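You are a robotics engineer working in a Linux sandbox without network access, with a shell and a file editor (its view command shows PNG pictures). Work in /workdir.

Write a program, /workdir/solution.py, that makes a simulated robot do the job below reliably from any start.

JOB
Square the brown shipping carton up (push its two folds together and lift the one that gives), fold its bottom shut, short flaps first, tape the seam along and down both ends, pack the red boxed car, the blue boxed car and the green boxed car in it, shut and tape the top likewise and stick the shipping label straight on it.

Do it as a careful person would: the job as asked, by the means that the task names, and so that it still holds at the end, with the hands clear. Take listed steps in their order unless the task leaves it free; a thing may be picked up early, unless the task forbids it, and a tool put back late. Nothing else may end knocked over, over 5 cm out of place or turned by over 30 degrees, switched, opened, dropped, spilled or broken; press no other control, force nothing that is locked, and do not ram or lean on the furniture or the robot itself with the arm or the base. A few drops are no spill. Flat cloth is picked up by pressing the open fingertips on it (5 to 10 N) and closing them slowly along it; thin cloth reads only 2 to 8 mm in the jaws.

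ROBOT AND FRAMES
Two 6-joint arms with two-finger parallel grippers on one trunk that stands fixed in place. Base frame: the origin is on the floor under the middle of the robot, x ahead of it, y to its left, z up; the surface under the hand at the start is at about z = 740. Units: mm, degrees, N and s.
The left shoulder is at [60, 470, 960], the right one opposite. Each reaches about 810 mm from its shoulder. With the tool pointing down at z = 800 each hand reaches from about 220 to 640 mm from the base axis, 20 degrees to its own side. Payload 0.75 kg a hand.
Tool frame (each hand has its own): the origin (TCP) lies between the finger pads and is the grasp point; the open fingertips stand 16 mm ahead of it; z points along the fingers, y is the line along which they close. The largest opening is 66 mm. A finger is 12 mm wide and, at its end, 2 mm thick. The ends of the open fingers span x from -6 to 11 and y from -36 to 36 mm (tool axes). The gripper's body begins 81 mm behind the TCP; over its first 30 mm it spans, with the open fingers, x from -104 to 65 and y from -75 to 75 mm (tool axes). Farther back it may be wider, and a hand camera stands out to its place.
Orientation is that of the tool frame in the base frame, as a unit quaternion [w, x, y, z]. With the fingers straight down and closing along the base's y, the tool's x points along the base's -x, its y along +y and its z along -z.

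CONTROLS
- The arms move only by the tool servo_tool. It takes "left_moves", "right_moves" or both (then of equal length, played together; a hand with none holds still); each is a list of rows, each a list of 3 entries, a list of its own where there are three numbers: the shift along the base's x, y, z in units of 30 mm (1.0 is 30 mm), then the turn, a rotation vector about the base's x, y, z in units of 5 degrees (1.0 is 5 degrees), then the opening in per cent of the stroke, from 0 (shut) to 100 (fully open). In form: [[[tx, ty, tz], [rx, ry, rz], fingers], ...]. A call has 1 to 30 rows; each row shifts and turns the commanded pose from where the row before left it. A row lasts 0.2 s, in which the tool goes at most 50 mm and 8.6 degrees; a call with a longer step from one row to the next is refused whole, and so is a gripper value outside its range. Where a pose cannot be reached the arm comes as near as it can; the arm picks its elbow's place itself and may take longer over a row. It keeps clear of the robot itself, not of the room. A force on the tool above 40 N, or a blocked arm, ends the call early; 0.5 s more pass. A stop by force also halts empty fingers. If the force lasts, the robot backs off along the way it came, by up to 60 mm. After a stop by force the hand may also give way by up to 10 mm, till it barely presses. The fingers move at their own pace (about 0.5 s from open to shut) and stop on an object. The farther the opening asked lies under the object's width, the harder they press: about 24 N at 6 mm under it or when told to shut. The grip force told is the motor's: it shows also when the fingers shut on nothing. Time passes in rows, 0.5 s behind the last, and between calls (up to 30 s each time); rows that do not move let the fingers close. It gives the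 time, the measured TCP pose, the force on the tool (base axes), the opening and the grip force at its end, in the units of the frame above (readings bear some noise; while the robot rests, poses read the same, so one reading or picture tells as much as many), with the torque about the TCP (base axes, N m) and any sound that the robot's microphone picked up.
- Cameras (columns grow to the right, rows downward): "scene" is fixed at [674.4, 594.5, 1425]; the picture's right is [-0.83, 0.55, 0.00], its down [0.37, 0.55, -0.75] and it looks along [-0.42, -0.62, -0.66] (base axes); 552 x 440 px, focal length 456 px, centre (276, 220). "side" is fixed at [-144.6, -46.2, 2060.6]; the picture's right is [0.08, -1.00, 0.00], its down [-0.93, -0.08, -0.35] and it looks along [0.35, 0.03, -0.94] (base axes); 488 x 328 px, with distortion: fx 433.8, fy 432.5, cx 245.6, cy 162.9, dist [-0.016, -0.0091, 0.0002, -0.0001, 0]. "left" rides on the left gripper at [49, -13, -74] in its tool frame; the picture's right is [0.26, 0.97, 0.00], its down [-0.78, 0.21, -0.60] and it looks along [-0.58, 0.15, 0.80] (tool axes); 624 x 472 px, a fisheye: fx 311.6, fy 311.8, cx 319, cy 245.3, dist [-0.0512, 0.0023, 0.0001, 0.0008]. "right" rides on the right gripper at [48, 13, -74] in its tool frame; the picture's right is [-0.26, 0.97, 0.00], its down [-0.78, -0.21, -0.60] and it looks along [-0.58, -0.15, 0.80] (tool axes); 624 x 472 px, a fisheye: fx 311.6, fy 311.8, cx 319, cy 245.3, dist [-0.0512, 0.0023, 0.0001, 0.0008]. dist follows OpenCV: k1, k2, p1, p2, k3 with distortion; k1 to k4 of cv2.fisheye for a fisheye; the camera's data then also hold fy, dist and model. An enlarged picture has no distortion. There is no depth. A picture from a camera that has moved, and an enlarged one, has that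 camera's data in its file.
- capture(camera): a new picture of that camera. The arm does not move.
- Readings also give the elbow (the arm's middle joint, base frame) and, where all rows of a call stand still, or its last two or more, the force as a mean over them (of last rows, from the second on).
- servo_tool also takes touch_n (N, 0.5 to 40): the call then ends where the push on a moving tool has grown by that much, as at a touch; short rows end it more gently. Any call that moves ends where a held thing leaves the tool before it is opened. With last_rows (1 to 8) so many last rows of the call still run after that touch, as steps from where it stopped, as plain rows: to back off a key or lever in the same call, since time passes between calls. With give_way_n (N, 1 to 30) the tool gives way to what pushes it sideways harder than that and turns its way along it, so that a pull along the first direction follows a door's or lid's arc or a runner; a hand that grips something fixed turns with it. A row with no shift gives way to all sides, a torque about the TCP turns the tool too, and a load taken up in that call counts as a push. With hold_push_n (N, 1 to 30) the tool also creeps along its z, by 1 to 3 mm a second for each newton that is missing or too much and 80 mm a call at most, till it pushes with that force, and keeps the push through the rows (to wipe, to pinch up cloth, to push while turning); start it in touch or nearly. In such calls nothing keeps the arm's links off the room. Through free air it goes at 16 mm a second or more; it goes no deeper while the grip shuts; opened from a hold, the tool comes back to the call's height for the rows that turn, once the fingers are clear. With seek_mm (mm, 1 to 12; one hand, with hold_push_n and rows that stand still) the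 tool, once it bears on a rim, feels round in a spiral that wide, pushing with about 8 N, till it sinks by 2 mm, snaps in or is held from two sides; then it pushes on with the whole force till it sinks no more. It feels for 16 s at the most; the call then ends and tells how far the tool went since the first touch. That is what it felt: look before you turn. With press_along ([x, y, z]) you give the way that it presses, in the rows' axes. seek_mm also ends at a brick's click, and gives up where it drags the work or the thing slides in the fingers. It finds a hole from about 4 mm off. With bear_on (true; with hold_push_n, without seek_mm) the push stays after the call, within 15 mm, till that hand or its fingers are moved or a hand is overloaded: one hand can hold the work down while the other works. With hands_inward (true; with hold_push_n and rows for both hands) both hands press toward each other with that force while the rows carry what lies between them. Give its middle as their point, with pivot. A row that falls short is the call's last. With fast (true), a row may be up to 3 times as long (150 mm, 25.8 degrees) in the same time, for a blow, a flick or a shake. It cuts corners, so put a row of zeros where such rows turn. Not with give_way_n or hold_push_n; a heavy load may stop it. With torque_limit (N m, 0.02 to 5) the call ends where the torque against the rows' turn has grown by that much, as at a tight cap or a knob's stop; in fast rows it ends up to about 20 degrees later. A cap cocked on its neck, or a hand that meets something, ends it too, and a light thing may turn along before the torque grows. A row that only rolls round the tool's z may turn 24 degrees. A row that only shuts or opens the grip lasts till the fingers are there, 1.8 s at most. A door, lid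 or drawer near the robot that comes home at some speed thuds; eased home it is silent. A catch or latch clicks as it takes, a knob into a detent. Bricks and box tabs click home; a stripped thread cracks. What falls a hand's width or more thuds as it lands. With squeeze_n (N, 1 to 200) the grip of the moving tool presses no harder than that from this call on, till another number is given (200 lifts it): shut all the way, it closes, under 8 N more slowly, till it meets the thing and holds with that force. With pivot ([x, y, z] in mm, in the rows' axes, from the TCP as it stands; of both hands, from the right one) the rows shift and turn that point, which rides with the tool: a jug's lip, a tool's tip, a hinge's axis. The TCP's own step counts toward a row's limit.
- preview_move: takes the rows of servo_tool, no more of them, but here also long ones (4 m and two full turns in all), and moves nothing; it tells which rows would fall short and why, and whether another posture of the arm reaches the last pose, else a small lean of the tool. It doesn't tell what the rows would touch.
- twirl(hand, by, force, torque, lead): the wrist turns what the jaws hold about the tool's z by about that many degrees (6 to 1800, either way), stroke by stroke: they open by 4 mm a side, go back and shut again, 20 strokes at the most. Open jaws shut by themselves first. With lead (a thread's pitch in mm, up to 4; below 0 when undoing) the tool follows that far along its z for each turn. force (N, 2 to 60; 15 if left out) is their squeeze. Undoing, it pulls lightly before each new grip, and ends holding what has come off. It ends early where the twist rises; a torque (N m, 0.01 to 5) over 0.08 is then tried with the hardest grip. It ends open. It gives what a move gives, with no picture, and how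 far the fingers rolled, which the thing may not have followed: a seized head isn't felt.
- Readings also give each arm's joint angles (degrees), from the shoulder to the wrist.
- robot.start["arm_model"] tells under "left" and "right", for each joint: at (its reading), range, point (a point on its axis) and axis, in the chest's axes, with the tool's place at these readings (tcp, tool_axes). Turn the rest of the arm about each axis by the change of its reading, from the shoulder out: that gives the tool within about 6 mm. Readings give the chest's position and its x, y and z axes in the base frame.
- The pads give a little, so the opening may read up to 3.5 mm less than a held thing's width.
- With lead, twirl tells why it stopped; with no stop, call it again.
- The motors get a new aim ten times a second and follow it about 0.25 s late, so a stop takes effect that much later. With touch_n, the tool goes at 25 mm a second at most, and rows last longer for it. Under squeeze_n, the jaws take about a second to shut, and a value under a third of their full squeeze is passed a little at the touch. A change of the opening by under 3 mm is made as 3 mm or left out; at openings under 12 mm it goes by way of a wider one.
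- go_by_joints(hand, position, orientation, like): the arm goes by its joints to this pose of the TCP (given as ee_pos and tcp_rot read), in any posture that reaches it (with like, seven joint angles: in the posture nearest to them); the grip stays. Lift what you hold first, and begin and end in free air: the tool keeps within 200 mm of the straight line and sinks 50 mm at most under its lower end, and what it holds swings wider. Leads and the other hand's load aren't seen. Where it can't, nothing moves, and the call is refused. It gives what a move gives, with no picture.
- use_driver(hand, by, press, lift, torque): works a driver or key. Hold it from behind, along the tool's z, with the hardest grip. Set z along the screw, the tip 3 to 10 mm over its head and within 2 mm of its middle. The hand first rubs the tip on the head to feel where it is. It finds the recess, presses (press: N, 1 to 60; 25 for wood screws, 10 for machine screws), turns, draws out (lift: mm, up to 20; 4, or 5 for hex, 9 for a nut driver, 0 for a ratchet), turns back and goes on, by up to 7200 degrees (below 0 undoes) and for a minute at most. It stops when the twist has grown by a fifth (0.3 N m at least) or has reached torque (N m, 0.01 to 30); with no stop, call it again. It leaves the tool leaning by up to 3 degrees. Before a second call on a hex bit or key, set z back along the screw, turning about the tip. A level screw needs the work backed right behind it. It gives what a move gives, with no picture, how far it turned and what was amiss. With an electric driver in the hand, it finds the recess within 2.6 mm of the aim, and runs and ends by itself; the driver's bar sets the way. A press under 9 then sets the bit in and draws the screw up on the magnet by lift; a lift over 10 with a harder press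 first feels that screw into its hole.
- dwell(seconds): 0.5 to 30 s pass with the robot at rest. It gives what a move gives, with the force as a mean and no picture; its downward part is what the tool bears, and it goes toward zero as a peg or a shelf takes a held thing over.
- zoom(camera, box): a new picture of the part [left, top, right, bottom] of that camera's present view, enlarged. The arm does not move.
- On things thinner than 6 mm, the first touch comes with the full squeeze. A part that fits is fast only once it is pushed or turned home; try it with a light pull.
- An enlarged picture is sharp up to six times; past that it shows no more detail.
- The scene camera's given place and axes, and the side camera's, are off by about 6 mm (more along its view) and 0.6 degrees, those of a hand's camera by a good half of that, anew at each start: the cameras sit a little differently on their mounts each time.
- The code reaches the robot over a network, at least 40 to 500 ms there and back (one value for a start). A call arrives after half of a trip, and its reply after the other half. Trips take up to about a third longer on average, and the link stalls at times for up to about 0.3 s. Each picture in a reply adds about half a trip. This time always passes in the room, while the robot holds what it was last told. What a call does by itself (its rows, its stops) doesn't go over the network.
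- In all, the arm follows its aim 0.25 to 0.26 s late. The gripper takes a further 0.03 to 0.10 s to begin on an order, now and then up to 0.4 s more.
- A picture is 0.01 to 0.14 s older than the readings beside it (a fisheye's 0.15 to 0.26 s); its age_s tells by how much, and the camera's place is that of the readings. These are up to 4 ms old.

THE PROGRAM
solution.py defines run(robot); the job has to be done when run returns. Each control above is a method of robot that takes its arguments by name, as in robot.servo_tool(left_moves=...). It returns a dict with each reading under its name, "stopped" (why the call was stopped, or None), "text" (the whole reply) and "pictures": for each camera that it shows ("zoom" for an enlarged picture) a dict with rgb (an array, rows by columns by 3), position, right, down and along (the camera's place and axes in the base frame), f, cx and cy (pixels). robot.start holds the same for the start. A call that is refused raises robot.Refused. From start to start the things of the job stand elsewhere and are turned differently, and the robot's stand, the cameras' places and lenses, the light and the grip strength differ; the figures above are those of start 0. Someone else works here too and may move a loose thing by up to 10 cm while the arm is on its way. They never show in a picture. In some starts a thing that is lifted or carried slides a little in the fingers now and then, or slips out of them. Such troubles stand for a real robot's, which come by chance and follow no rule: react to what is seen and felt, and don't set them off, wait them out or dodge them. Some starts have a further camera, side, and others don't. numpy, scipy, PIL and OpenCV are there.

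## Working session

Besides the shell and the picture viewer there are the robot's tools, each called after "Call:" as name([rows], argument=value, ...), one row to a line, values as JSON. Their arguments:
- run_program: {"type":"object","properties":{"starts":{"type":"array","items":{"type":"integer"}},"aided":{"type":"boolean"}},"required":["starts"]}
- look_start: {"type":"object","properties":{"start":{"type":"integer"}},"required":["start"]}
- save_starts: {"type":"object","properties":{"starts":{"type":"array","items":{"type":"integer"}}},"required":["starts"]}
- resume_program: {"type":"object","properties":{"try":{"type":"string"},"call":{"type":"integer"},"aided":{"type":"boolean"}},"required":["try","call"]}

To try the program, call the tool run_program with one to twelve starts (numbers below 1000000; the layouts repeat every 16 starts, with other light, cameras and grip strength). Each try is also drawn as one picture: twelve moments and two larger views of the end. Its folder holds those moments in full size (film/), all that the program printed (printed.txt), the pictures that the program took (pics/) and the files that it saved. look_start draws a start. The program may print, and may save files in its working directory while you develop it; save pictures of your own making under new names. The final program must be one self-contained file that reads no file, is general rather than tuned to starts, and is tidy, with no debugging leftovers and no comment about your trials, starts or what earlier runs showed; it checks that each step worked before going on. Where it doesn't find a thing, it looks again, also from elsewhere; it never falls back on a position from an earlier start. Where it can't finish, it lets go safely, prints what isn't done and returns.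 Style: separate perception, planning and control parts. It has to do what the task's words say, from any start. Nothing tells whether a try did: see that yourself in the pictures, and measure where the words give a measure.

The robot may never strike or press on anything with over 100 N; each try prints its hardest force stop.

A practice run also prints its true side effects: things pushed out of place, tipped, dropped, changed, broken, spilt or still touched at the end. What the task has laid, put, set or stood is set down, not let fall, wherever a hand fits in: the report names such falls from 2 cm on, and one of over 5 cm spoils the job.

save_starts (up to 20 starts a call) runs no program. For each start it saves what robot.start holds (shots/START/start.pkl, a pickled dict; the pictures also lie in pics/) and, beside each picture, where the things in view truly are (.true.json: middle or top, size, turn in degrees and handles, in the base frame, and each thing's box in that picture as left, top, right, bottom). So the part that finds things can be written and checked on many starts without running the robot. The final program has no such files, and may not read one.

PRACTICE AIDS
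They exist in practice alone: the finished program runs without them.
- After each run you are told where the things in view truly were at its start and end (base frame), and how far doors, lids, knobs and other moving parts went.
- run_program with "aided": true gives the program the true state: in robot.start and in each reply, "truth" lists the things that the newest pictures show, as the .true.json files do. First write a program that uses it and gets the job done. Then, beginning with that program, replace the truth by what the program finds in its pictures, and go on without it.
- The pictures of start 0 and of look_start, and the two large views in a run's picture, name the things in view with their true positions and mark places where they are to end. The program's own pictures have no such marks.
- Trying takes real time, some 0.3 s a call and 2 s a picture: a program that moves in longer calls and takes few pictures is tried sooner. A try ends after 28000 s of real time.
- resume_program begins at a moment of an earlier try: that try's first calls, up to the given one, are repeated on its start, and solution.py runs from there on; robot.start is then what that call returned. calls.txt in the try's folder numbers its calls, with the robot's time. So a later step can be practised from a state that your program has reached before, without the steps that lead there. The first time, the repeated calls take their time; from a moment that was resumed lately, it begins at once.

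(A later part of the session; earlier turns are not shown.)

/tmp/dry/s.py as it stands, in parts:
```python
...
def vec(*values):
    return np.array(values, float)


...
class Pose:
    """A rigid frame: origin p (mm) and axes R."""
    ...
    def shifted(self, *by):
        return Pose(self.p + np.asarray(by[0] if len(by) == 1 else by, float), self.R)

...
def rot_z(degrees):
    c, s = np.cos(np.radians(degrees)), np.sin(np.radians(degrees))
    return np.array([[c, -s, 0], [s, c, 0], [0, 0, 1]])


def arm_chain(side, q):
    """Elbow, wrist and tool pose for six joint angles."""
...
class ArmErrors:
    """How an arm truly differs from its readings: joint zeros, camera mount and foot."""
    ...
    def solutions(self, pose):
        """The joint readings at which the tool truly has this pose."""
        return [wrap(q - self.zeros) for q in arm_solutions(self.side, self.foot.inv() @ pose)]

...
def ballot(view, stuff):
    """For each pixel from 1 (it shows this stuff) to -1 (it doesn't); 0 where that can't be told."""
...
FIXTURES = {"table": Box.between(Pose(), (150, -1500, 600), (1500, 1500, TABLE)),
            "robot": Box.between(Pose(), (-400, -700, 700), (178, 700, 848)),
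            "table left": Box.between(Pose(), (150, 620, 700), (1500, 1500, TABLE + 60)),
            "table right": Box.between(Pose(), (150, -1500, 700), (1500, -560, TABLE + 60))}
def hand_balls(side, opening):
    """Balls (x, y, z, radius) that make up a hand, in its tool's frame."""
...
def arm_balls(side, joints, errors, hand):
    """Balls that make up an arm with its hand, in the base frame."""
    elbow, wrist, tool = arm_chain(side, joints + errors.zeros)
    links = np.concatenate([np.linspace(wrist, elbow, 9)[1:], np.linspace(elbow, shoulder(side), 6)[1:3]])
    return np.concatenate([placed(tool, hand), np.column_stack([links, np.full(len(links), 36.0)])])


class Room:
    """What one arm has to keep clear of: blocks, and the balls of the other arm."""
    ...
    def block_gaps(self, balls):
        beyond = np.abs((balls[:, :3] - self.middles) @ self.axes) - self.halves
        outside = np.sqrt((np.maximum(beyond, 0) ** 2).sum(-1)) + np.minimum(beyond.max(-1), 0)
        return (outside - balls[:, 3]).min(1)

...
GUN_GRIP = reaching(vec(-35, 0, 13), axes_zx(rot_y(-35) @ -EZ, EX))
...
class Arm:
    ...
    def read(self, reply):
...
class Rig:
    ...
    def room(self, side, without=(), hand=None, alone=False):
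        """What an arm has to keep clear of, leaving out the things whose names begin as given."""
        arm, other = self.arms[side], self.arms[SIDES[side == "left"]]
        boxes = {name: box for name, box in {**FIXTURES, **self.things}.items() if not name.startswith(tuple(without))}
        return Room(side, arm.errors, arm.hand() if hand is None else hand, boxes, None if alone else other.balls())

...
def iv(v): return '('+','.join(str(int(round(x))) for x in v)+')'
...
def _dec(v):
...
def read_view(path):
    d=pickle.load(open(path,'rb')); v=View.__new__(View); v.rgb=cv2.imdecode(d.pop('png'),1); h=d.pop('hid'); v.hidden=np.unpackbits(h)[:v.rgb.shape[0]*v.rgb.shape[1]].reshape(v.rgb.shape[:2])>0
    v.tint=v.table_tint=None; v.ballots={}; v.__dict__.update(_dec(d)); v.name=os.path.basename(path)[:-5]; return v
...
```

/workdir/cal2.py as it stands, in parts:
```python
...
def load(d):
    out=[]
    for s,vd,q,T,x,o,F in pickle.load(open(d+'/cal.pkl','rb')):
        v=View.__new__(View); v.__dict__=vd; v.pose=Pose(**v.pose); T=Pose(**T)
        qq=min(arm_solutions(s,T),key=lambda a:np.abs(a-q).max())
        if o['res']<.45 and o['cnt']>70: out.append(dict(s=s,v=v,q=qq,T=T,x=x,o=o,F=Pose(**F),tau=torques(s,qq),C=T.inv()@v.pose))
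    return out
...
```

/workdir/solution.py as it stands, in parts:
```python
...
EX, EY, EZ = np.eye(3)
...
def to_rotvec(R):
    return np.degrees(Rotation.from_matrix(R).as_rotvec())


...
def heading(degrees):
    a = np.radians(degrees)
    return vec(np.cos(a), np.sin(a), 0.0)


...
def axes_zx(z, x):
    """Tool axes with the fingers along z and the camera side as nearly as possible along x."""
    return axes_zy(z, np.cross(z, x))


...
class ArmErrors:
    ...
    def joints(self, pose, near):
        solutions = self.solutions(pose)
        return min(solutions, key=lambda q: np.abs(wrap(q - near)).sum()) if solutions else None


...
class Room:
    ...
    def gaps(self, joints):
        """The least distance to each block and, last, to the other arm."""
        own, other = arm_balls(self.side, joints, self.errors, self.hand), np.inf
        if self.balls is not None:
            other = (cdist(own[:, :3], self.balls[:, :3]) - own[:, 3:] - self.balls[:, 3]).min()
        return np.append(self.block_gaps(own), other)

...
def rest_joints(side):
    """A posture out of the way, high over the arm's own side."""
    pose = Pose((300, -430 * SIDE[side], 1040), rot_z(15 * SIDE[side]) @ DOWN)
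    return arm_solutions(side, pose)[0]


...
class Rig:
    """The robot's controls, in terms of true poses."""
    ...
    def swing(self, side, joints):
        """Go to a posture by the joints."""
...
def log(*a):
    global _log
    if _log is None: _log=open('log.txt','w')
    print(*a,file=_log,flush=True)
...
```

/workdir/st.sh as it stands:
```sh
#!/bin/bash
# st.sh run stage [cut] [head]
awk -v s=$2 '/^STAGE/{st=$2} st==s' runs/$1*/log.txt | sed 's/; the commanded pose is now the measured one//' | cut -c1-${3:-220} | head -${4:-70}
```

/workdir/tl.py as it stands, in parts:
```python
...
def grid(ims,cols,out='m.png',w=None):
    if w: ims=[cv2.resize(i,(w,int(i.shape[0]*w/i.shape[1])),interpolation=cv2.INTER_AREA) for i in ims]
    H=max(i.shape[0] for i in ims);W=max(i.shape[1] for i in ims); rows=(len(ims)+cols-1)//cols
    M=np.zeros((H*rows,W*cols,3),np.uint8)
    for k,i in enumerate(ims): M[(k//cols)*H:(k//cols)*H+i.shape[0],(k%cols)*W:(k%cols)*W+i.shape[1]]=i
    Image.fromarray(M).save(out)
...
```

View /workdir/runs/113_start46/film.png

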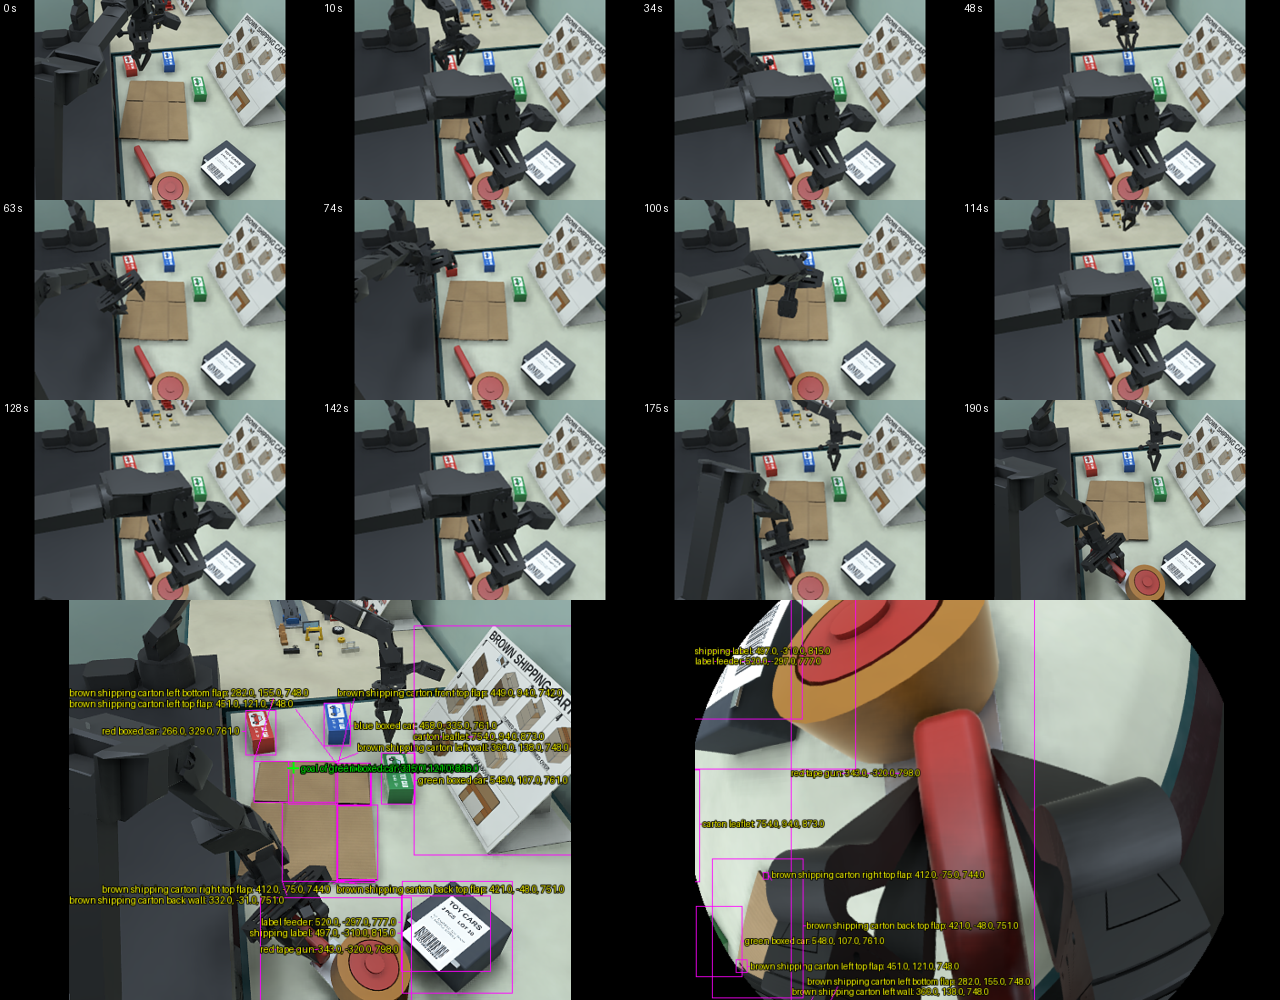

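```bash
cd /workdir && cat > r5.py <<'EOF'
from t6 import *
for run,st,place,up in (('113_start46','stage1',Pose((330,-335,740),rot_z(-50)),34),('113_start44','stage5',Pose((289,-393,740),rot_z(-66)),34)):
    d=_dec(pickle.load(open(f'runs/{run}/{st}.pkl','rb'))[1]); E=d['arms']['right']['errors']; print(run,'zeros',E.zeros,E.values[12:])
    for h in (up,0):
        pose=(place@GUN_GRIP).shifted(0,0,h)
        for q in E.solutions(pose):
            for name,err in (('true',E),('read',ArmErrors('right'))):
                b=arm_balls('right',q,err,hand_balls('right',22)); room=Room('right',err,hand_balls('right',22),{'robot':FIXTURES['robot']})
                g=[room.block_gaps(x[None])[0] for x in b]; k=np.argsort(g)[:2]
                print(' ',h,name,iv(q),[(iv(b[i]),round(g[i])) for i in k],'wrist',iv(arm_chain('right',q)[1]))
EOF
python3 r5.py; grep -l "model zero" runs/*/log.txt; grep -h "model zero" runs/*/log.txt | cut -c1-150 | head -30
```

```text
runs/090_start0/log.txt
-374 -78 0 35 model zero at 270.0 right hand would fall short: row 12, 13, 14, 15, 16, 17, 18, 19, 20, 21, 22, 23, 24, 25, 26, 27, 28, 29 (row 12: the
-374 -78 9 35 model zero at 278.0 right hand would fall short: row 9, 10, 11, 12, 13, 14, 15, 16, 17, 18, 19, 20, 21, 22, 23, 24, 25, 26, 27, 28, 29 (
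-374 -78 -9 35 model zero at 258.0 right hand would fall short: row 15, 16, 17, 18, 19, 20, 21, 22, 23, 24, 25, 26, 27, 28, 29 (row 15: the arm would 
-374 -78 -18 35 model zero at 246.0 right hand would fall short: row 18, 19, 20, 21, 22, 23, 24, 25, 26, 27, 28, 29 (row 18: the arm would meet the ro
-374 -78 18 35 model zero at 286.0 right hand would fall short: row 7, 8, 9, 10, 11, 12, 13, 14, 15, 16, 17, 18, 19, 20, 21, 22, 23, 24, 25, 26, 27, 2
-374 -78 27 35 model zero at 294.0 right hand would fall short: row 5, 6, 7, 8, 9, 10, 11, 12, 13, 14, 15, 16, 17, 18, 19, 20, 21, 22, 23, 24, 25, 26,
-374 -78 -27 35 model zero at 234.0 right hand would fall short: row 21, 22, 23, 24, 25, 26, 27, 28, 29 (row 21: the arm would meet the robot's body; 
-374 -100 0 35 model zero at 230.0 right hand would fall short: row 21, 22, 23, 24, 25, 26, 27, 28, 29 (row 21: the arm would meet the robot's body; s
-374 -60 0 35 model zero at 294.0 right hand would fall short: row 5, 6, 7, 8, 9, 10, 11, 12, 13, 14, 15, 16, 17, 18, 19, 20, 21, 22, 23, 24, 25, 26, 
-300 -78 0 35 model zero at 270.0 right hand would fall short: row 12, 13, 14, 15, 16, 17, 18, 19, 20, 21, 22, 23, 24, 25, 26, 27, 28, 29 (row 12: the
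-220 -78 0 35 model zero at 270.0 right hand would fall short: row 12, 13, 14, 15, 16, 17, 18, 19, 20, 21, 22, 23, 24, 25, 26, 27, 28, 29 (row 12: the
-220 -100 0 35 model zero at 230.0 right hand would fall short: row 21, 22, 23, 24, 25, 26, 27, 28, 29 (row 21: the arm would meet the robot's body; s
-374 -78 0 20 model zero at 266.0 right hand would fall short: row 13, 14, 15, 16, 17, 18, 19, 20, 21, 22, 23, 24, 25, 26, 27, 28, 29 (row 13: the arm
-374 -78 0 0 model zero at 254.0 right hand would fall short: row 18, 19, 20, 21, 22, 23, 24, 25, 26, 27, 28, 29 (row 18: the arm would meet the robotTraceback (most recent call last):
  File "/workdir/r5.py", line 3, in <module>
    d=_dec(pickle.load(open(f'runs/{run}/{st}.pkl','rb'))[1]); E=d['arms']['right']['errors']; print(run,'zeros',E.zeros,E.values[12:])
      ^^^^
NameError: name '_dec' is not defined
```

```bash
cd /workdir && sed -i 's/^from t6 import \*/from t6 import *\nfrom tl import _dec/' r5.py && python3 r5.py;  grep -h "model zero" runs/*/log.txt | cut -c1-330 | head -3; grep -n "model zero" -B14 runs/090_start0/*.py 2>/dev/null | tail -30; ls runs/090_start0
```

```text
113_start46 zeros [ 0.4 -0.2 -0.4 -1.8  1.2  2.2] [-0.1 -1.  -1.4  0.2  0.1]
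  34 true (57,20,130,-43,51,-40) [('(216,-198,840,24)', 14), ('(214,-289,862,18)', 21)] wrist (227,-212,961)
  34 read (57,20,130,-43,51,-40) [('(212,-200,839,24)', 10), ('(212,-291,860,18)', 18)] wrist (227,-212,961)
  34 true (57,20,130,137,-53,140) [('(216,-198,840,24)', 14), ('(214,-289,862,18)', 21)] wrist (227,-212,961)
  34 read (57,20,130,137,-53,140) [('(213,-204,838,24)', 11), ('(211,-295,863,18)', 18)] wrist (227,-212,961)
  0 true (57,26,130,-46,46,-34) [('(216,-198,806,24)', 14), ('(214,-289,828,18)', 18)] wrist (227,-213,928)
  0 read (57,26,130,-46,46,-34) [('(212,-200,805,24)', 10), ('(212,-292,826,18)', 16)] wrist (227,-213,928)
  0 true (57,26,130,134,-49,146) [('(216,-198,806,24)', 14), ('(214,-289,828,18)', 18)] wrist (227,-213,928)
  0 read (57,26,130,134,-49,146) [('(213,-205,804,24)', 11), ('(211,-295,829,18)', 15)] wrist (227,-213,928)
113_start44 zeros [-1.5  0.   0.2  2.9  1.8  1.9] [ 0.2 -2.6  0.9  0.3 -0.3]
  34 true (56,17,136,-41,51,-31) [('(189,-316,859,18)', -3), ('(197,-333,872,18)', 12)] wrist (218,-237,960)
  34 read (56,17,136,-41,51,-31) [('(192,-313,858,18)', -1), ('(209,-223,837,24)', 7)] wrist (218,-237,960)
  34 true (56,17,136,139,-55,149) [('(189,-316,859,18)', -3), ('(197,-333,872,18)', 12)] wrist (218,-237,960)
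  34 read (56,17,136,139,-55,149) [('(191,-318,863,18)', 2), ('(210,-230,837,24)', 8)] wrist (218,-237,960)
  0 true (56,24,136,-45,46,-25) [('(189,-316,825,18)', -7), ('(197,-333,838,18)', 1)] wrist (217,-237,926)
  0 read (56,24,136,-45,46,-25) [('(191,-312,824,18)', -5), ('(201,-329,837,18)', 5)] wrist (217,-237,926)
  0 true (56,24,136,135,-50,155) [('(189,-316,825,18)', -7), ('(197,-333,838,18)', 1)] wrist (217,-237,926)
  0 read (56,24,136,135,-50,155) [('(191,-318,828,18)', -5), ('(200,-334,842,18)', 4)] wrist (217,-237,926)
-374 -78 0 35 model zero at 270.0 right hand would fall short: row 12, 13, 14, 15, 16, 17, 18, 19, 20, 21, 22, 23, 24, 25, 26, 27, 28, 29 (row 12: the arm would meet the robot's body; short by 6.0 mm and 0.0 degrees; no clear posture reaches the last pose from here)
-374 -78 9 35 model zero at 278.0 right hand would fall short: row 9, 10, 11, 12, 13, 14, 15, 16, 17, 18, 19, 20, 21, 22, 23, 24, 25, 26, 27, 28, 29 (row 9: the arm would meet the robot's body; short by 4.0 mm and 0.0 degrees; no clear posture reaches the last pose from here)
-374 -78 -9 35 model zero at 258.0 right hand would fall short: row 15, 16, 17, 18, 19, 20, 21, 22, 23, 24, 25, 26, 27, 28, 29 (row 15: the arm would meet the robot's body; short by 6.0 mm and 0.0 degrees; no clear posture reaches the last pose from here)
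2748-    rig=Rig(robot); arm=rig.right
2749-    rig.swing('right',rest_joints('right'))
2750-    out=[]
2751-    for (gy,yaw,roll,lean) in [(-374,-78,0,35),(-374,-78,9,35),(-374,-78,-9,35),(-374,-78,-18,35),(-374,-78,18,35),(-374,-78,27,35),(-374,-78,-27,35),(-374,-100,0,35),(-374,-60,0,35),(-300,-78,0,35),(-220,-78,0,35),(-220,-100,0,35),(-374,-78,0,20),(-374,-78,0,0)]:
2752-        g=reaching(vec(-35,0,13),axes_zx(rot_y(-lean)@-EZ,EX)).turned(EX,roll,vec(0,0,25))
2753-        xs=np.arange(310,200,-4.)
2754-        P=[Pose((x,gy,TABLE),rot_z(yaw))@g for x in xs]
2755-        P=[P[0].shifted(0,0,100)]+P
2756-        cur=arm.sent; rows=[]
2757-        for p in P:
2758-            rows.append([((p.p-cur.p)/30).tolist(),(to_rotvec(p.R@cur.R.T)/5).tolist(),68.0]); cur=p
2759-        t=robot.preview_move(right_moves=rows)['text']
2760-        room=Room('right',arm.errors,hand_balls('right',45),{'robot':FIXTURES['robot']})
2761-        gaps=[room.gaps(arm.errors.joints(p,arm.posture))[0] if arm.errors.joints(p,arm.posture) is not None else np.nan for p in P[1:]]
2762:        log(gy,yaw,roll,lean,'model zero at',next((x for x,g in zip(xs,gaps) if g<0),None),t[:260].replace('\n',' | '))
calls.txt
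film
film.png
log.txt
pics
printed.txt
solution.py
```

```bash
cd /workdir && cat > /tmp/pb.py <<'EOF'
def probe_body(robot):
    rig=Rig(robot); arm=rig.right
    rig.swing('right',rest_joints('right'))
    def limit(R,y,z,op):
        room=Room('right',arm.errors,hand_balls('right',op),{'robot':FIXTURES['robot']})
        def gap(x):
            q=arm.errors.joints(Pose((x,y,z),R),arm.posture); return np.nan if q is None else room.gaps(q)[0]
        zero=next((x for x in np.arange(420,150,-1.) if gap(x)<0),None)
        if zero is None: return 'none'
        xs=zero+36-2*np.arange(28)
        P=[Pose((xs[0]+20,y,z+60),R)]+[Pose((x,y,z),R) for x in xs]
        cur=arm.sent; rows=[]
        for p in P:
            rows.append([((p.p-cur.p)/30).tolist(),(to_rotvec(p.R@cur.R.T)/5).tolist(),op/66*100]); cur=p
        t=robot.preview_move(right_moves=rows)['text']
        import re
        m=re.search(r'\(row (\d+): ([^;]*);',t)
        if not m: return f'{zero:.0f}:ok'
        return f'{zero:.0f}:{xs[max(0,int(m[1])-2)]+1-zero:+.0f}'+('' if 'body' in m[2] else '?')
    for z in (700,735,750,765,790):
        log('z',z,' '.join(f'{yaw}={limit(axes_zx(-EZ,heading(yaw)),-200,z,22)}' for yaw in range(-180,180,15)))
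    for op in (0,45,66):
        log('op',op,' '.join(f'{yaw}={limit(axes_zx(-EZ,heading(yaw)),-200,735,op)}' for yaw in range(-90,91,30)))
    for y in (-400,-330,-260,-200,-130,-60,0):
        log('gun y',y,' '.join(f'{yaw}={limit(rot_z(yaw)@GUN_GRIP.R,y,767,22)}' for yaw in range(-110,1,10)))
EOF
./mk.sh <(cat /tmp/pb.py; echo "def run(robot): probe_body(robot)") ; tail -3 solution.py; cat mk.sh
```

```text
    for y in (-400,-330,-260,-200,-130,-60,0):
        log('gun y',y,' '.join(f'{yaw}={limit(rot_z(yaw)@GUN_GRIP.R,y,767,22)}' for yaw in range(-110,1,10)))
def run(robot): probe_body(robot)
#!/bin/bash
cat src/[a-z]_*.py src/dev.py "$@" > solution.py && python3 -m py_compile solution.py
```

Call:
run_program(starts=[46], aided=true)

```text
start 46: the program ran to its end; ended at 102 s after 226 calls; force stops 0; side effects: none; picture: runs/114_start46/film.png
truly, at the start (base frame, mm): brown shipping carton middle [361.0, 111.0, 742.0], turned -101.0 degrees; red boxed car middle [266.0, 329.0, 761.0], turned -86.0 degrees; brown shipping carton inside top [315.0, 121.0, 816.0], turned -101.0 degrees; blue boxed car middle [458.0, 335.0, 761.0], turned -95.0 degrees; green boxed car middle [548.0, 107.0, 761.0], turned -98.0 degrees; shipping label middle [497.0, -310.0, 815.0], turned -62.0 degrees; brown shipping carton left wall middle [366.0, 138.0, 748.0], turned to 2.0 degrees (shut 90.0, open 0.0); brown shipping carton left bottom flap middle [282.0, 155.0, 748.0], turned to 0.0 degrees (shut 90.0, open 0.0); brown shipping carton left top flap middle [451.0, 121.0, 748.0], turned to 0.0 degrees (shut 90.0, open 0.0); brown shipping carton back wall middle [332.0, -31.0, 751.0], turned to 178.0 degrees (shut 90.0, open 0.0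); brown shipping carton back bottom flap middle [244.0, -13.0, 751.0], turned to 0.0 degrees (shut 90.0, open 0.0); brown shipping carton right wall middle [327.0, -58.0, 744.0], turned to 2.0 degrees (shut 90.0, open 0.0); brown shipping carton right bottom flap middle [243.0, -41.0, 744.0], turned to -0.0 degrees (shut 90.0, open 0.0); brown shipping carton front bottom flap middle [273.0, 129.0, 742.0], turned to 0.0 degrees (shut 90.0, open 0.0); brown shipping carton front top flap middle [449.0, 94.0, 742.0], turned to 0.0 degrees (shut 90.0, open 0.0); brown shipping carton back top flap middle [421.0, -48.0, 751.0], turned to 0.0 degrees (shut 90.0, open 0.0)
truly, at the end (base frame, mm): brown shipping carton middle [361.0, 111.0, 742.0], turned -101.0 degrees; red boxed car middle [266.0, 329.0, 761.0], turned -86.0 degrees; brown shipping carton inside top [315.0, 121.0, 816.0], turned -101.0 degrees; blue boxed car middle [458.0, 335.0, 761.0], turned -95.0 degrees; green boxed car middle [548.0, 107.0, 761.0], turned -98.0 degrees; shipping label middle [497.0, -310.0, 815.0], turned -62.0 degrees; red tape gun middle [309.0, -312.0, 769.0], turned -73.0 degrees; brown shipping carton left wall middle [366.0, 138.0, 748.0], turned to 2.0 degrees (shut 90.0, open 0.0); brown shipping carton left bottom flap middle [282.0, 155.0, 748.0], turned to 0.0 degrees (shut 90.0, open 0.0); brown shipping carton left top flap middle [451.0, 121.0, 748.0], turned to 0.0 degrees (shut 90.0, open 0.0); guide pillar middle [305.0, -595.0, 775.0], turned -90.0 degrees; brown shipping carton front bottom flap middle [273.0, 129.0, 742.0], turned to 0.0 degrees (shut 90.0, open 0.0); brown shipping carton front top flap middle [449.0, 94.0, 742.0], turned to 0.0 degrees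 (shut 90.0, open 0.0); cavity insert middle [385.0, -600.0, 753.0], turned 86.0 degrees; guide pillar middle [305.0, -655.0, 775.0], turned -90.0 degrees; cavity insert middle [460.0, -600.0, 753.0], turned -87.0 degrees
truly, parts that move: brown shipping carton left wall turns from 90 (shut) to 0 (open) degrees: 2 at the start, 2 to 2 on the way, 2 at the end; brown shipping carton left bottom flap turns from 90 (shut) to 0 (open) degrees: 0 at the start, 0 to 0 on the way, 0 at the end; brown shipping carton left top flap turns from 90 (shut) to 0 (open) degrees: 0 at the start, 0 to 0 on the way, 0 at the end; brown shipping carton back wall turns from 90 (shut) to 0 (open) degrees: 178 at the start, 178 to 178 on the way, 178 at the end; brown shipping carton back bottom flap turns from 90 (shut) to 0 (open) degrees: 0 at the start, 0 to 0 on the way, 0 at the end; brown shipping carton right wall turns from 90 (shut) to 0 (open) degrees: 2 at the start, 2 to 2 on the way, 2 at the end; brown shipping carton right bottom flap turns from 90 (shut) to 0 (open) degrees: -0 at the start, -0 to -0 on the way, -0 at the end; brown shipping carton front bottom flap turns from 90 (shut) to 0 (open) degrees: 0 at the start, 0 to 0 on the way, 0 at the end
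```

```bash
cd /workdir && cat runs/114*/log.txt
```

```text
z 700 -180=240:-1 -165=242:-1 -150=240:-3 -135=244:-5 -120=251:-3 -105=256:-5 -90=256:-7 -75=257:-5 -60=255:-5 -45=261:+7 -30=274:+7 -15=283:+7 0=285:+5 15=283:+7 30=274:+37? 45=261:+37? 60=255:-5 75=257:-3 90=256:-5 105=256:-5 120=251:-5 135=244:-5 150=232:-7 165=235:-1
z 735 -180=240:-1 -165=242:-1 -150=240:-3 -135=244:-5 -120=251:-3 -105=256:-5 -90=256:-7 -75=257:-5 -60=255:-5 -45=261:+1 -30=274:+1 -15=283:-1 0=285:-5 15=283:-3 30=274:+37? 45=261:+37? 60=255:-5 75=257:-3 90=256:-5 105=256:-5 120=251:-5 135=244:-5 150=232:-3 165=235:-1
z 750 -180=240:-1 -165=242:-1 -150=240:-3 -135=244:-5 -120=251:-5 -105=256:-5 -90=255:-5 -75=257:-5 -60=255:-7 -45=259:ok -30=272:ok -15=280:ok 0=283:ok 15=280:ok 30=272:+37? 45=259:+37? 60=255:-7 75=257:-5 90=255:-5 105=256:-5 120=251:-5 135=244:-5 150=232:-3 165=235:-1
z 765 -180=240:-11 -165=242:-13 -150=240:-11 -135=243:-7 -120=251:-11 -105=255:-15 -90=255:ok -75=257:-17 -60=255:-15 -45=248:-13 -30=257:ok -15=264:ok 0=266:ok 15=264:ok 30=257:+37? 45=248:+37? 60=255:-15 75=257:ok 90=255:ok 105=255:-15 120=251:-11 135=243:-7 150=232:-3 165=235:-11
z 790 -180=206:-5 -165=213:+3 -150=219:+7 -135=222:+13 -120=224:+13 -105=223:+15 -90=220:+13 -75=222:+15 -60=223:+15 -45=222:+11 -30=218:+7 -15=212:+1 0=205:-7 15=212:+1 30=218:+37? 45=222:+37? 60=223:+13 75=222:+15 90=220:+13 105=223:+15 120=224:+15 135=222:+13 150=219:+7 165=213:+3
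op 0 -90=256:-7 -60=255:-5 -30=274:+1 0=285:-5 30=274:+37? 60=255:-5 90=256:-5
op 45 -90=256:-7 -60=255:-5 -30=274:+1 0=285:-5 30=274:+37? 60=255:-5 90=256:-5
op 66 -90=256:-7 -60=255:-5 -30=274:+1 0=285:-5 30=274:+37? 60=255:-5 90=256:-5
gun y -400 -110=237:-5 -100=247:-5 -90=256:-5 -80=265:-5 -70=273:-3 -60=278:-3 -50=286:+7 -40=302:+7 -30=315:+7 -20=324:+7 -10=330:+5 0=332:+3
gun y -330 -110=237:-5 -100=247:-5 -90=256:-5 -80=265:-5 -70=273:-3 -60=278:-3 -50=286:+7 -40=302:+7 -30=315:+7 -20=324:+7 -10=330:+5 0=332:+3
gun y -260 -110=237:-5 -100=247:-5 -90=256:-5 -80=265:-5 -70=273:-3 -60=278:-3 -50=286:+7 -40=302:+7 -30=315:+7 -20=324:+7 -10=330:+5 0=332:+3
gun y -200 -110=237:-5 -100=247:-5 -90=255:-5 -80=265:-5 -70=273:-3 -60=278:-3 -50=286:+7 -40=302:+7 -30=315:+7 -20=324:+7 -10=330:+5 0=332:+3
gun y -130 -110=237:-5 -100=247:-5 -90=255:-5 -80=265:-5 -70=273:-3 -60=278:-3 -50=286:+7 -40=302:+7 -30=315:+7 -20=324:+7 -10=330:+5 0=332:+3
gun y -60 -110=237:-5 -100=247:-5 -90=256:-5 -80=265:-5 -70=273:-3 -60=278:-3 -50=286:+7 -40=302:+7 -30=315:+7 -20=324:+7 -10=330:+5 0=332:+3
gun y 0 -110=201:+37? -100=203:+37? -90=216:+37? -80=242:+37? -70=273:+37? -60=278:+37? -50=286:+7 -40=302:+7 -30=315:+7 -20=324:+7 -10=330:+5 0=332:+3
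```

```bash
cd /workdir && ./st.sh 113_start47 12 220 200 | grep -v "heard: rip'\|rip, rip'\]" | cut -c1-210 | awk 'NR<48 || NR>72' | head -75
```

```text
STAGE 12 taping the top call 619 clock 1332.1 cpu 114
  fit stayed tape 0622r (471,-338,740)-109 d [ 1.1 -3.4  0.7] a0.79 err(5,-4,0) 1 tilt0
   do reach_for 2175 #623 (0,-1,1)
   do reach_for 2177 #627 (1,1,-1)
   grip right 0 22.0 33.3N
   do lift 2188 #629 (1,1,2)
  fit carton_stayed card 0631l (376,-57,848)-30 d [ 0.6 -0.4 -0.5] a0.75 
   do run_tape 2542 #632 (2,-3,1)
  chose best_slopes [115 27] 10
  fit in_hand tape 0636l,0637r (579,-145,954)153 d [-1.7  4.9 -0.9  1.6] a0.49 err(34,8,-11) -7 tilt87
  chose best_slopes [115 27] 11
   do roll 2547 #639 (-1,0,1) (-1,1,1)
    ! 641 servo_tool  ['heard: rip, snap, rip']
   do roll 2547 #641 (-3,2,3) (9,-9,0)
   do roll 2547 #643 (9,-8,4) (9,-8,3)
   do roll 2547 #645 (3,-6,-1) (2,-3,2)
  fit in_hand tape 0646r (556,-121,960)156 d [ 3.7 -1.3 -1.3  1.5] a0.52 err(36,8,-14) -4 tilt87
   do roll 2547 #652 (3,-6,0) (4,-7,0) (6,-8,2) (2,-8,-1) (1,-4,-2) (0,-5,-2)
   do run_tape 2565 #653 (-1,0,0)
   do roll 2547 #659 (-3,-1,-1) (-1,3,2)
   do run_tape 2568 #660 (0,0,-1)
   do run_tape 2570 #661 (0,-5,0)
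   do roll 2547 #666 (0,4,2) (12,-3,7) (8,-3,7) (7,-2,9) (6,-1,8)
   do roll 2547 #668 (1,0,7) (-8,3,4)
   do roll 2547 #670 (-10,3,5) (-10,3,3)
    ! 673 servo_tool  ['heard: snap']
   do roll 2547 #674 (3,-2,5) (1,0,6) (2,-3,5) (0,-1,4)
   do run_tape 2574 #675 (0,-1,4)
  heard False
   do set_down 2195 #680 (1,-1,-2)
   do set_down 2199 #682 (0,-1,0)
  carton 0684l,0686r (375,-53,848)-28 d (0,3,0) (80,90,80,90) skew0 a0.78 | bbf=90 btf=90.3 fbf=90 ftf=90.1 lbf=89.7 ltf=90 lw=89.9 rbf=89.7 rtf=90 err(0,-1) 0
  vote taped tape 0684l,0686r 0.72
  vote taped tape 0688l 0.95
  vote taped tape 0691r 0.95
  fit stayed tape 0696r (471,-337,740)-109 d [ 0.5 -1.6  0.5] a0.79 err(4,-4,0) 1 tilt0
   do reach_for 2175 #697 (-1,-1,-1)
   do reach_for 2177 #700 (1,0,-1)
   grip right 0 22.0 33.2N
   do lift 2188 #703 (-2,1,3)
  fit carton_stayed card 0705l (378,-54,848)-28 d [ 2.6 -0.7 -0.2] a0.78 
   do run_tape 2542 #706 (2,-3,1)
  chose best_slopes [115 32] 12
  fit in_hand tape 0711l,0712r (579,-135,953)161 d [ 2.4  4.2 -3.5 -0.5] a0.36 err(32,12,-14) -2 tilt86
  chose best_slopes [115 32] 12
   do roll 2547 #714 (1,1,0) (0,0,1)
    ! 716 servo_tool  ['heard: rip, snap, rip, snap, rip']
```

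```bash
cd /workdir && ./st.sh 113_start47 12 220 200 | grep -v "heard: rip'\|rip, rip'\]" | cut -c1-210 | awk 'NR>=48' | head -40; cat tv.py; ./st.sh 113_start47 13 200 | grep -v "   do" | head -20
```

```text
   do roll 2547 #716 (0,-1,2) (14,-12,-2)
   do roll 2547 #718 (13,-13,1) (13,-14,2)
   do roll 2547 #720 (3,-8,-3) (2,-4,1)
  fit in_hand tape 0721r (558,-113,963)152 d [1.2 0.5 0.  1.9] a0.44 err(33,6,-13) -2 tilt89
   do roll 2547 #727 (2,-7,0) (3,-8,1) (6,-9,1) (3,-10,-1) (1,-4,-1) (0,-5,-2)
   do run_tape 2565 #728 (-1,0,1)
   do roll 2547 #731 (-1,-1,0) (0,2,3)
   do run_tape 2568 #732 (0,2,-1)
   do run_tape 2570 #734 (0,-4,0)
   do roll 2547 #739 (0,2,4) (12,-5,9) (10,-4,8) (8,-4,9) (8,-2,10)
   do roll 2547 #741 (3,0,9) (-14,6,4)
   do roll 2547 #743 (-16,4,1) (-16,4,2)
    ! 747 servo_tool  ['heard: snap']
   do roll 2547 #747 (2,-4,5) (0,0,6) (0,-1,4) (-2,-2,6)
   do run_tape 2574 #748 (0,-1,2)
  heard True
   do set_down 2195 #754 (1,-2,-1)
   do set_down 2199 #756 (0,-1,1)
  carton 0758l,0760r (375,-52,848)-27 d (0,1,0) (80,90,80,90) skew0 a0.78 | bbf=90 btf=90.3 fbf=90 ftf=90.2 lbf=89.7 ltf=90 lw=89.9 rbf=89.7 rtf=90 err(0,0) 0
  vote taped tape 0758l,0760r 0.73
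    ! 762 servo_tool  ["left hand out of reach, approached as far as the arm can: row 18 (row 18: the arm would meet the robot's body; short by 6.0 mm and 1.0 degrees)"]
    ! 763 servo_tool  ['left hand out of reach, approached as far as the arm can: row 5 (row 5: the arm is stretched; short by 12.0 mm and 7.0 degrees)']
  vote taped tape 0765l 0.95
  vote taped tape 0768r 0.95
"""tv.py run:call ... : pictures taken after taping, with the patches' votes"""
from tl import *
ims=[]
for a in sys.argv[1:]:
    run,n=a.split(':'); n=int(n); fs=[f for f in sorted(glob.glob(f'runs/{run}*/v*.view')) if n<=int(os.path.basename(f)[1:5])<n+6][:3]; V=[read_view(f) for f in fs]
    later=[f for f in sorted(glob.glob(f'runs/{run}*/v*.view')) if int(os.path.basename(f)[1:5])>n+2]; rim=read_view(later[0]).extra['carton'].rim if later else V[0].extra['carton'].rim
    print(a,[v.name for v in V],[[round(mean_vote(facing_views([v],P.mean(0),o),'tape',P),2) for v in V] for P,o in tape_patches(rim)])
    for v in V:
        c=v.pixels(rim.at(0,0,-20)); im=cv2.getRectSubPix(v.rgb,(300,260),tuple(map(float,c))); im=cv2.resize(im,None,fx=1.5,fy=1.5,interpolation=cv2.INTER_CUBIC); im=(255*(im/255)**.8).astype(np.uint8); cv2.putText(im,run[-2:]+v.name,(3,12),0,.45,(255,255,0)); ims.append(im)
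grid(ims,4)
STAGE 13 sticking the label on call 769 clock 1690.6 cpu 134
  chose place_shut_carton (330,20,848)-40 20
  fit carton_stayed card 0773l,0774r (375,-53,848)-27 d [-0.3 -0.7 -0.4] a0.87 
  carton 0786l,0788r (327,19,848)-40 d (-3,-1,0) (80,90,80,90) skew-0 a0.83 | bbf=90 btf=90.3 fbf=90 ftf=90.2 lbf=89.7 ltf=90 lw=89.9 rbf=89.7 rtf=90 err(-2,0) 0
  chose place_shut_carton (327,19,848)-40 20
  chose best_labelling [0 1] 20
  fit find dark 0791r (644,-298,815)-127 d [-1.4  2.6  0.2] a0.90 err(3,2,0) 1 tilt0
  fit stayed dark 0796r (650,-302,815)-127 d [ 6.  -4.9  0. ] a0.63 err(9,-3,0) 1 tilt0
   grip right 0 0.0 33.4N
  fit in_hand paper 0809l (304,0,926)50 d [ 2.4 -1.8 -1.1 -0.1] a0.85 err(-1,-2,2) 0 tilt32
  fit carton_stayed card 0809l (330,16,848)-40 d [ 3.  -3.  -0.1] a0.84 
   grip right 14 13.0 0.0N
  fit label_lies paper 0857l (308,-2,851)49 d [ 0.8  2.7 -1.1] a0.90 err(0,-1,1) 0 tilt0
```

```bash
cd /workdir && cat > r6.py <<'EOF'
from tl import *
ims=[]
for n in sys.argv[2:]:
    v=read_view(glob.glob(f'runs/{sys.argv[1]}*/v{n}*.view')[0]); im=v.rgb.copy()
    b=ballot(v,'tape'); r=ballot(v,'red'); m=np.zeros_like(im); m[...,0]=127+127*r; m[...,1]=127+127*b; m[...,2]=128*v.hidden
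    ims+=[im,m]
grid(ims,4,w=420)
EOF
python3 r6.py 113_start47 0636l 0637r 0711l 0712r
```

```text
(no output)
```

View /workdir/m.png

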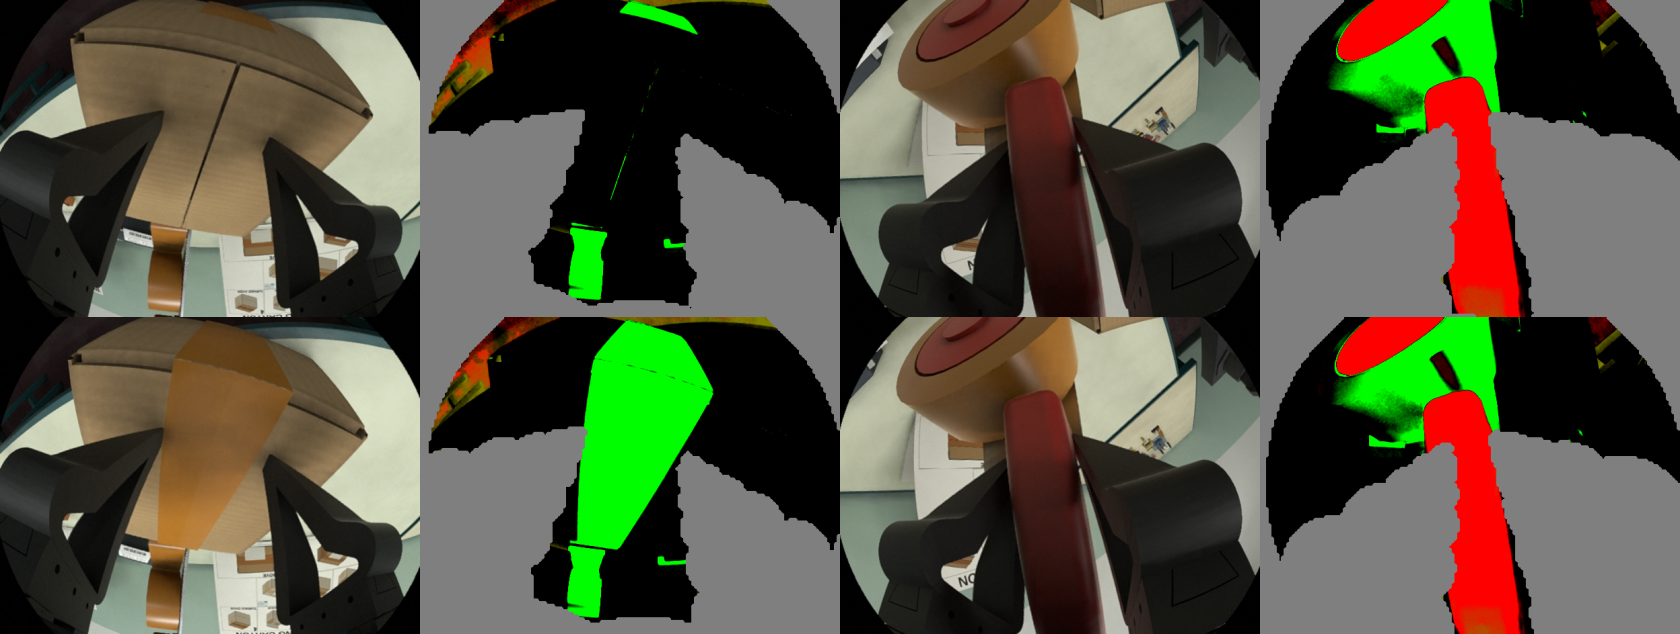

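```bash
cd /workdir && cat > r7.py <<'EOF'
from tl import *
import re
for d in sorted(glob.glob('runs/11[123]*')):
    L=open(d+'/log.txt').read().split('\n'); out=[]
    for i,l in enumerate(L):
        m=re.match(r'  fit in_hand tape (\S+) .* d \[(.*)\] a(\S+)',l)
        if not m: continue
        n=m[1].split(',')[-1]; v=read_view(glob.glob(f'{d}/v{n}*.view')[0]); T=v.extra['truth'].get('red tape gun')
        if not T: continue
        fs=sorted(glob.glob(d+'/v*.view')); nx=read_view(fs[fs.index(f'{d}/{v.name}.view')+1]); held=nx.extra['held']
        g=v.extra['arms']['right']@held; rim=v.extra['carton'].rim
        t=vec(*T['centre'])-vec(*T['handles'][0]); e=g.R@(vec(0,17,0)+vec(94+0,0,0))
        sl=lambda w:np.degrees(np.arctan2(-w[2],w@rim.x))
        snaps=sum('snap' in x for x in L[i:i+12]) if ',' in m[1] else ''
        out.append(f"{'|' if ',' in m[1] else ''}{sl(t):.0f}/{sl(e):.0f} a{m[3]} {'SNAP' if snaps else ''}")
    print(d[5:],' '.join(out))
EOF
python3 r7.py
```

```text
111_start33 |101/98 a0.63 
112_start38 |100/100 a0.49  96/96 a0.54  |93/92 a0.55  89/90 a0.54 
112_start39 |100/100 a0.73  97/96 a0.75  |100/99 a0.73  96/96 a0.76 
112_start40 |100/99 a0.63  95/95 a0.51  |100/100 a0.66  96/96 a0.63 
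112_start41 |100/100 a0.60  96/96 a0.63 
112_start42 |100/100 a0.66  96/96 a0.62  |100/100 a0.72  96/95 a0.71 
112_start43 |100/99 a0.57  97/96 a0.64 Traceback (most recent call last):
  File "/workdir/r7.py", line 10, in <module>
    fs=sorted(glob.glob(d+'/v*.view')); nx=read_view(fs[fs.index(f'{d}/{v.name}.view')+1]); held=nx.extra['held']
                                                     ~~^^^^^^^^^^^^^^^^^^^^^^^^^^^^^^^^^^
IndexError: list index out of range
```

```bash
cd /workdir && sed -i "s/fs=sorted(glob.glob(d+'\/v\*.view')); nx=read_view(fs\[fs.index(f'{d}\/{v.name}.view')+1\])/fs=sorted(glob.glob(d+'\/v*.view')); nx=read_view(fs[min(len(fs)-1,fs.index(f'{d}\/{v.name}.view')+1)])/; s/11\[123\]/113/" r7.py && python3 r7.py; sed -n '/^STAGE 12/,/^STAGE 13/p' runs/113_start47/log.txt | grep -n "heard" | head -20
```

```text
113_start44 |100/100 a0.79  97/97 a0.78 
113_start45 |101/100 a0.67  97/96 a0.71  |86/85 a0.73  82/81 a0.77 
113_start46 
113_start47 |101/100 a0.49  96/96 a0.49  |100/99 a0.49 SNAP 96/96 a0.52  |100/101 a0.36 SNAP 96/95 a0.44 
113_start48 |100/100 a0.70  96/96 a0.71  |100/100 a0.70  96/96 a0.75 
113_start49 
13:    ! 641 servo_tool  ['heard: rip, snap, rip']
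15:    ! 642 servo_tool  ['heard: snap, rip, rip']
19:    ! 650 servo_tool  ['heard: rip']
20:    ! 651 servo_tool  ['heard: rip']
23:    ! 658 servo_tool  ['heard: rip, rip, rip']
24:    ! 659 servo_tool  ['heard: rip, rip, rip']
28:    ! 662 servo_tool  ['heard: rip']
29:    ! 663 servo_tool  ['heard: rip']
31:    ! 668 servo_tool  ['heard: rip']
33:    ! 669 servo_tool  ['heard: rip']
34:    ! 670 servo_tool  ['heard: rip']
36:    ! 673 servo_tool  ['heard: snap']
39:  heard False
57:    ! 716 servo_tool  ['heard: rip, snap, rip, snap, rip']
59:    ! 717 servo_tool  ['heard: rip']
60:    ! 718 servo_tool  ['heard: rip']
64:    ! 725 servo_tool  ['heard: rip']
65:    ! 726 servo_tool  ['heard: rip']
68:    ! 730 servo_tool  ['heard: rip, rip, rip']
69:    ! 731 servo_tool  ['heard: rip, rip, rip']
```

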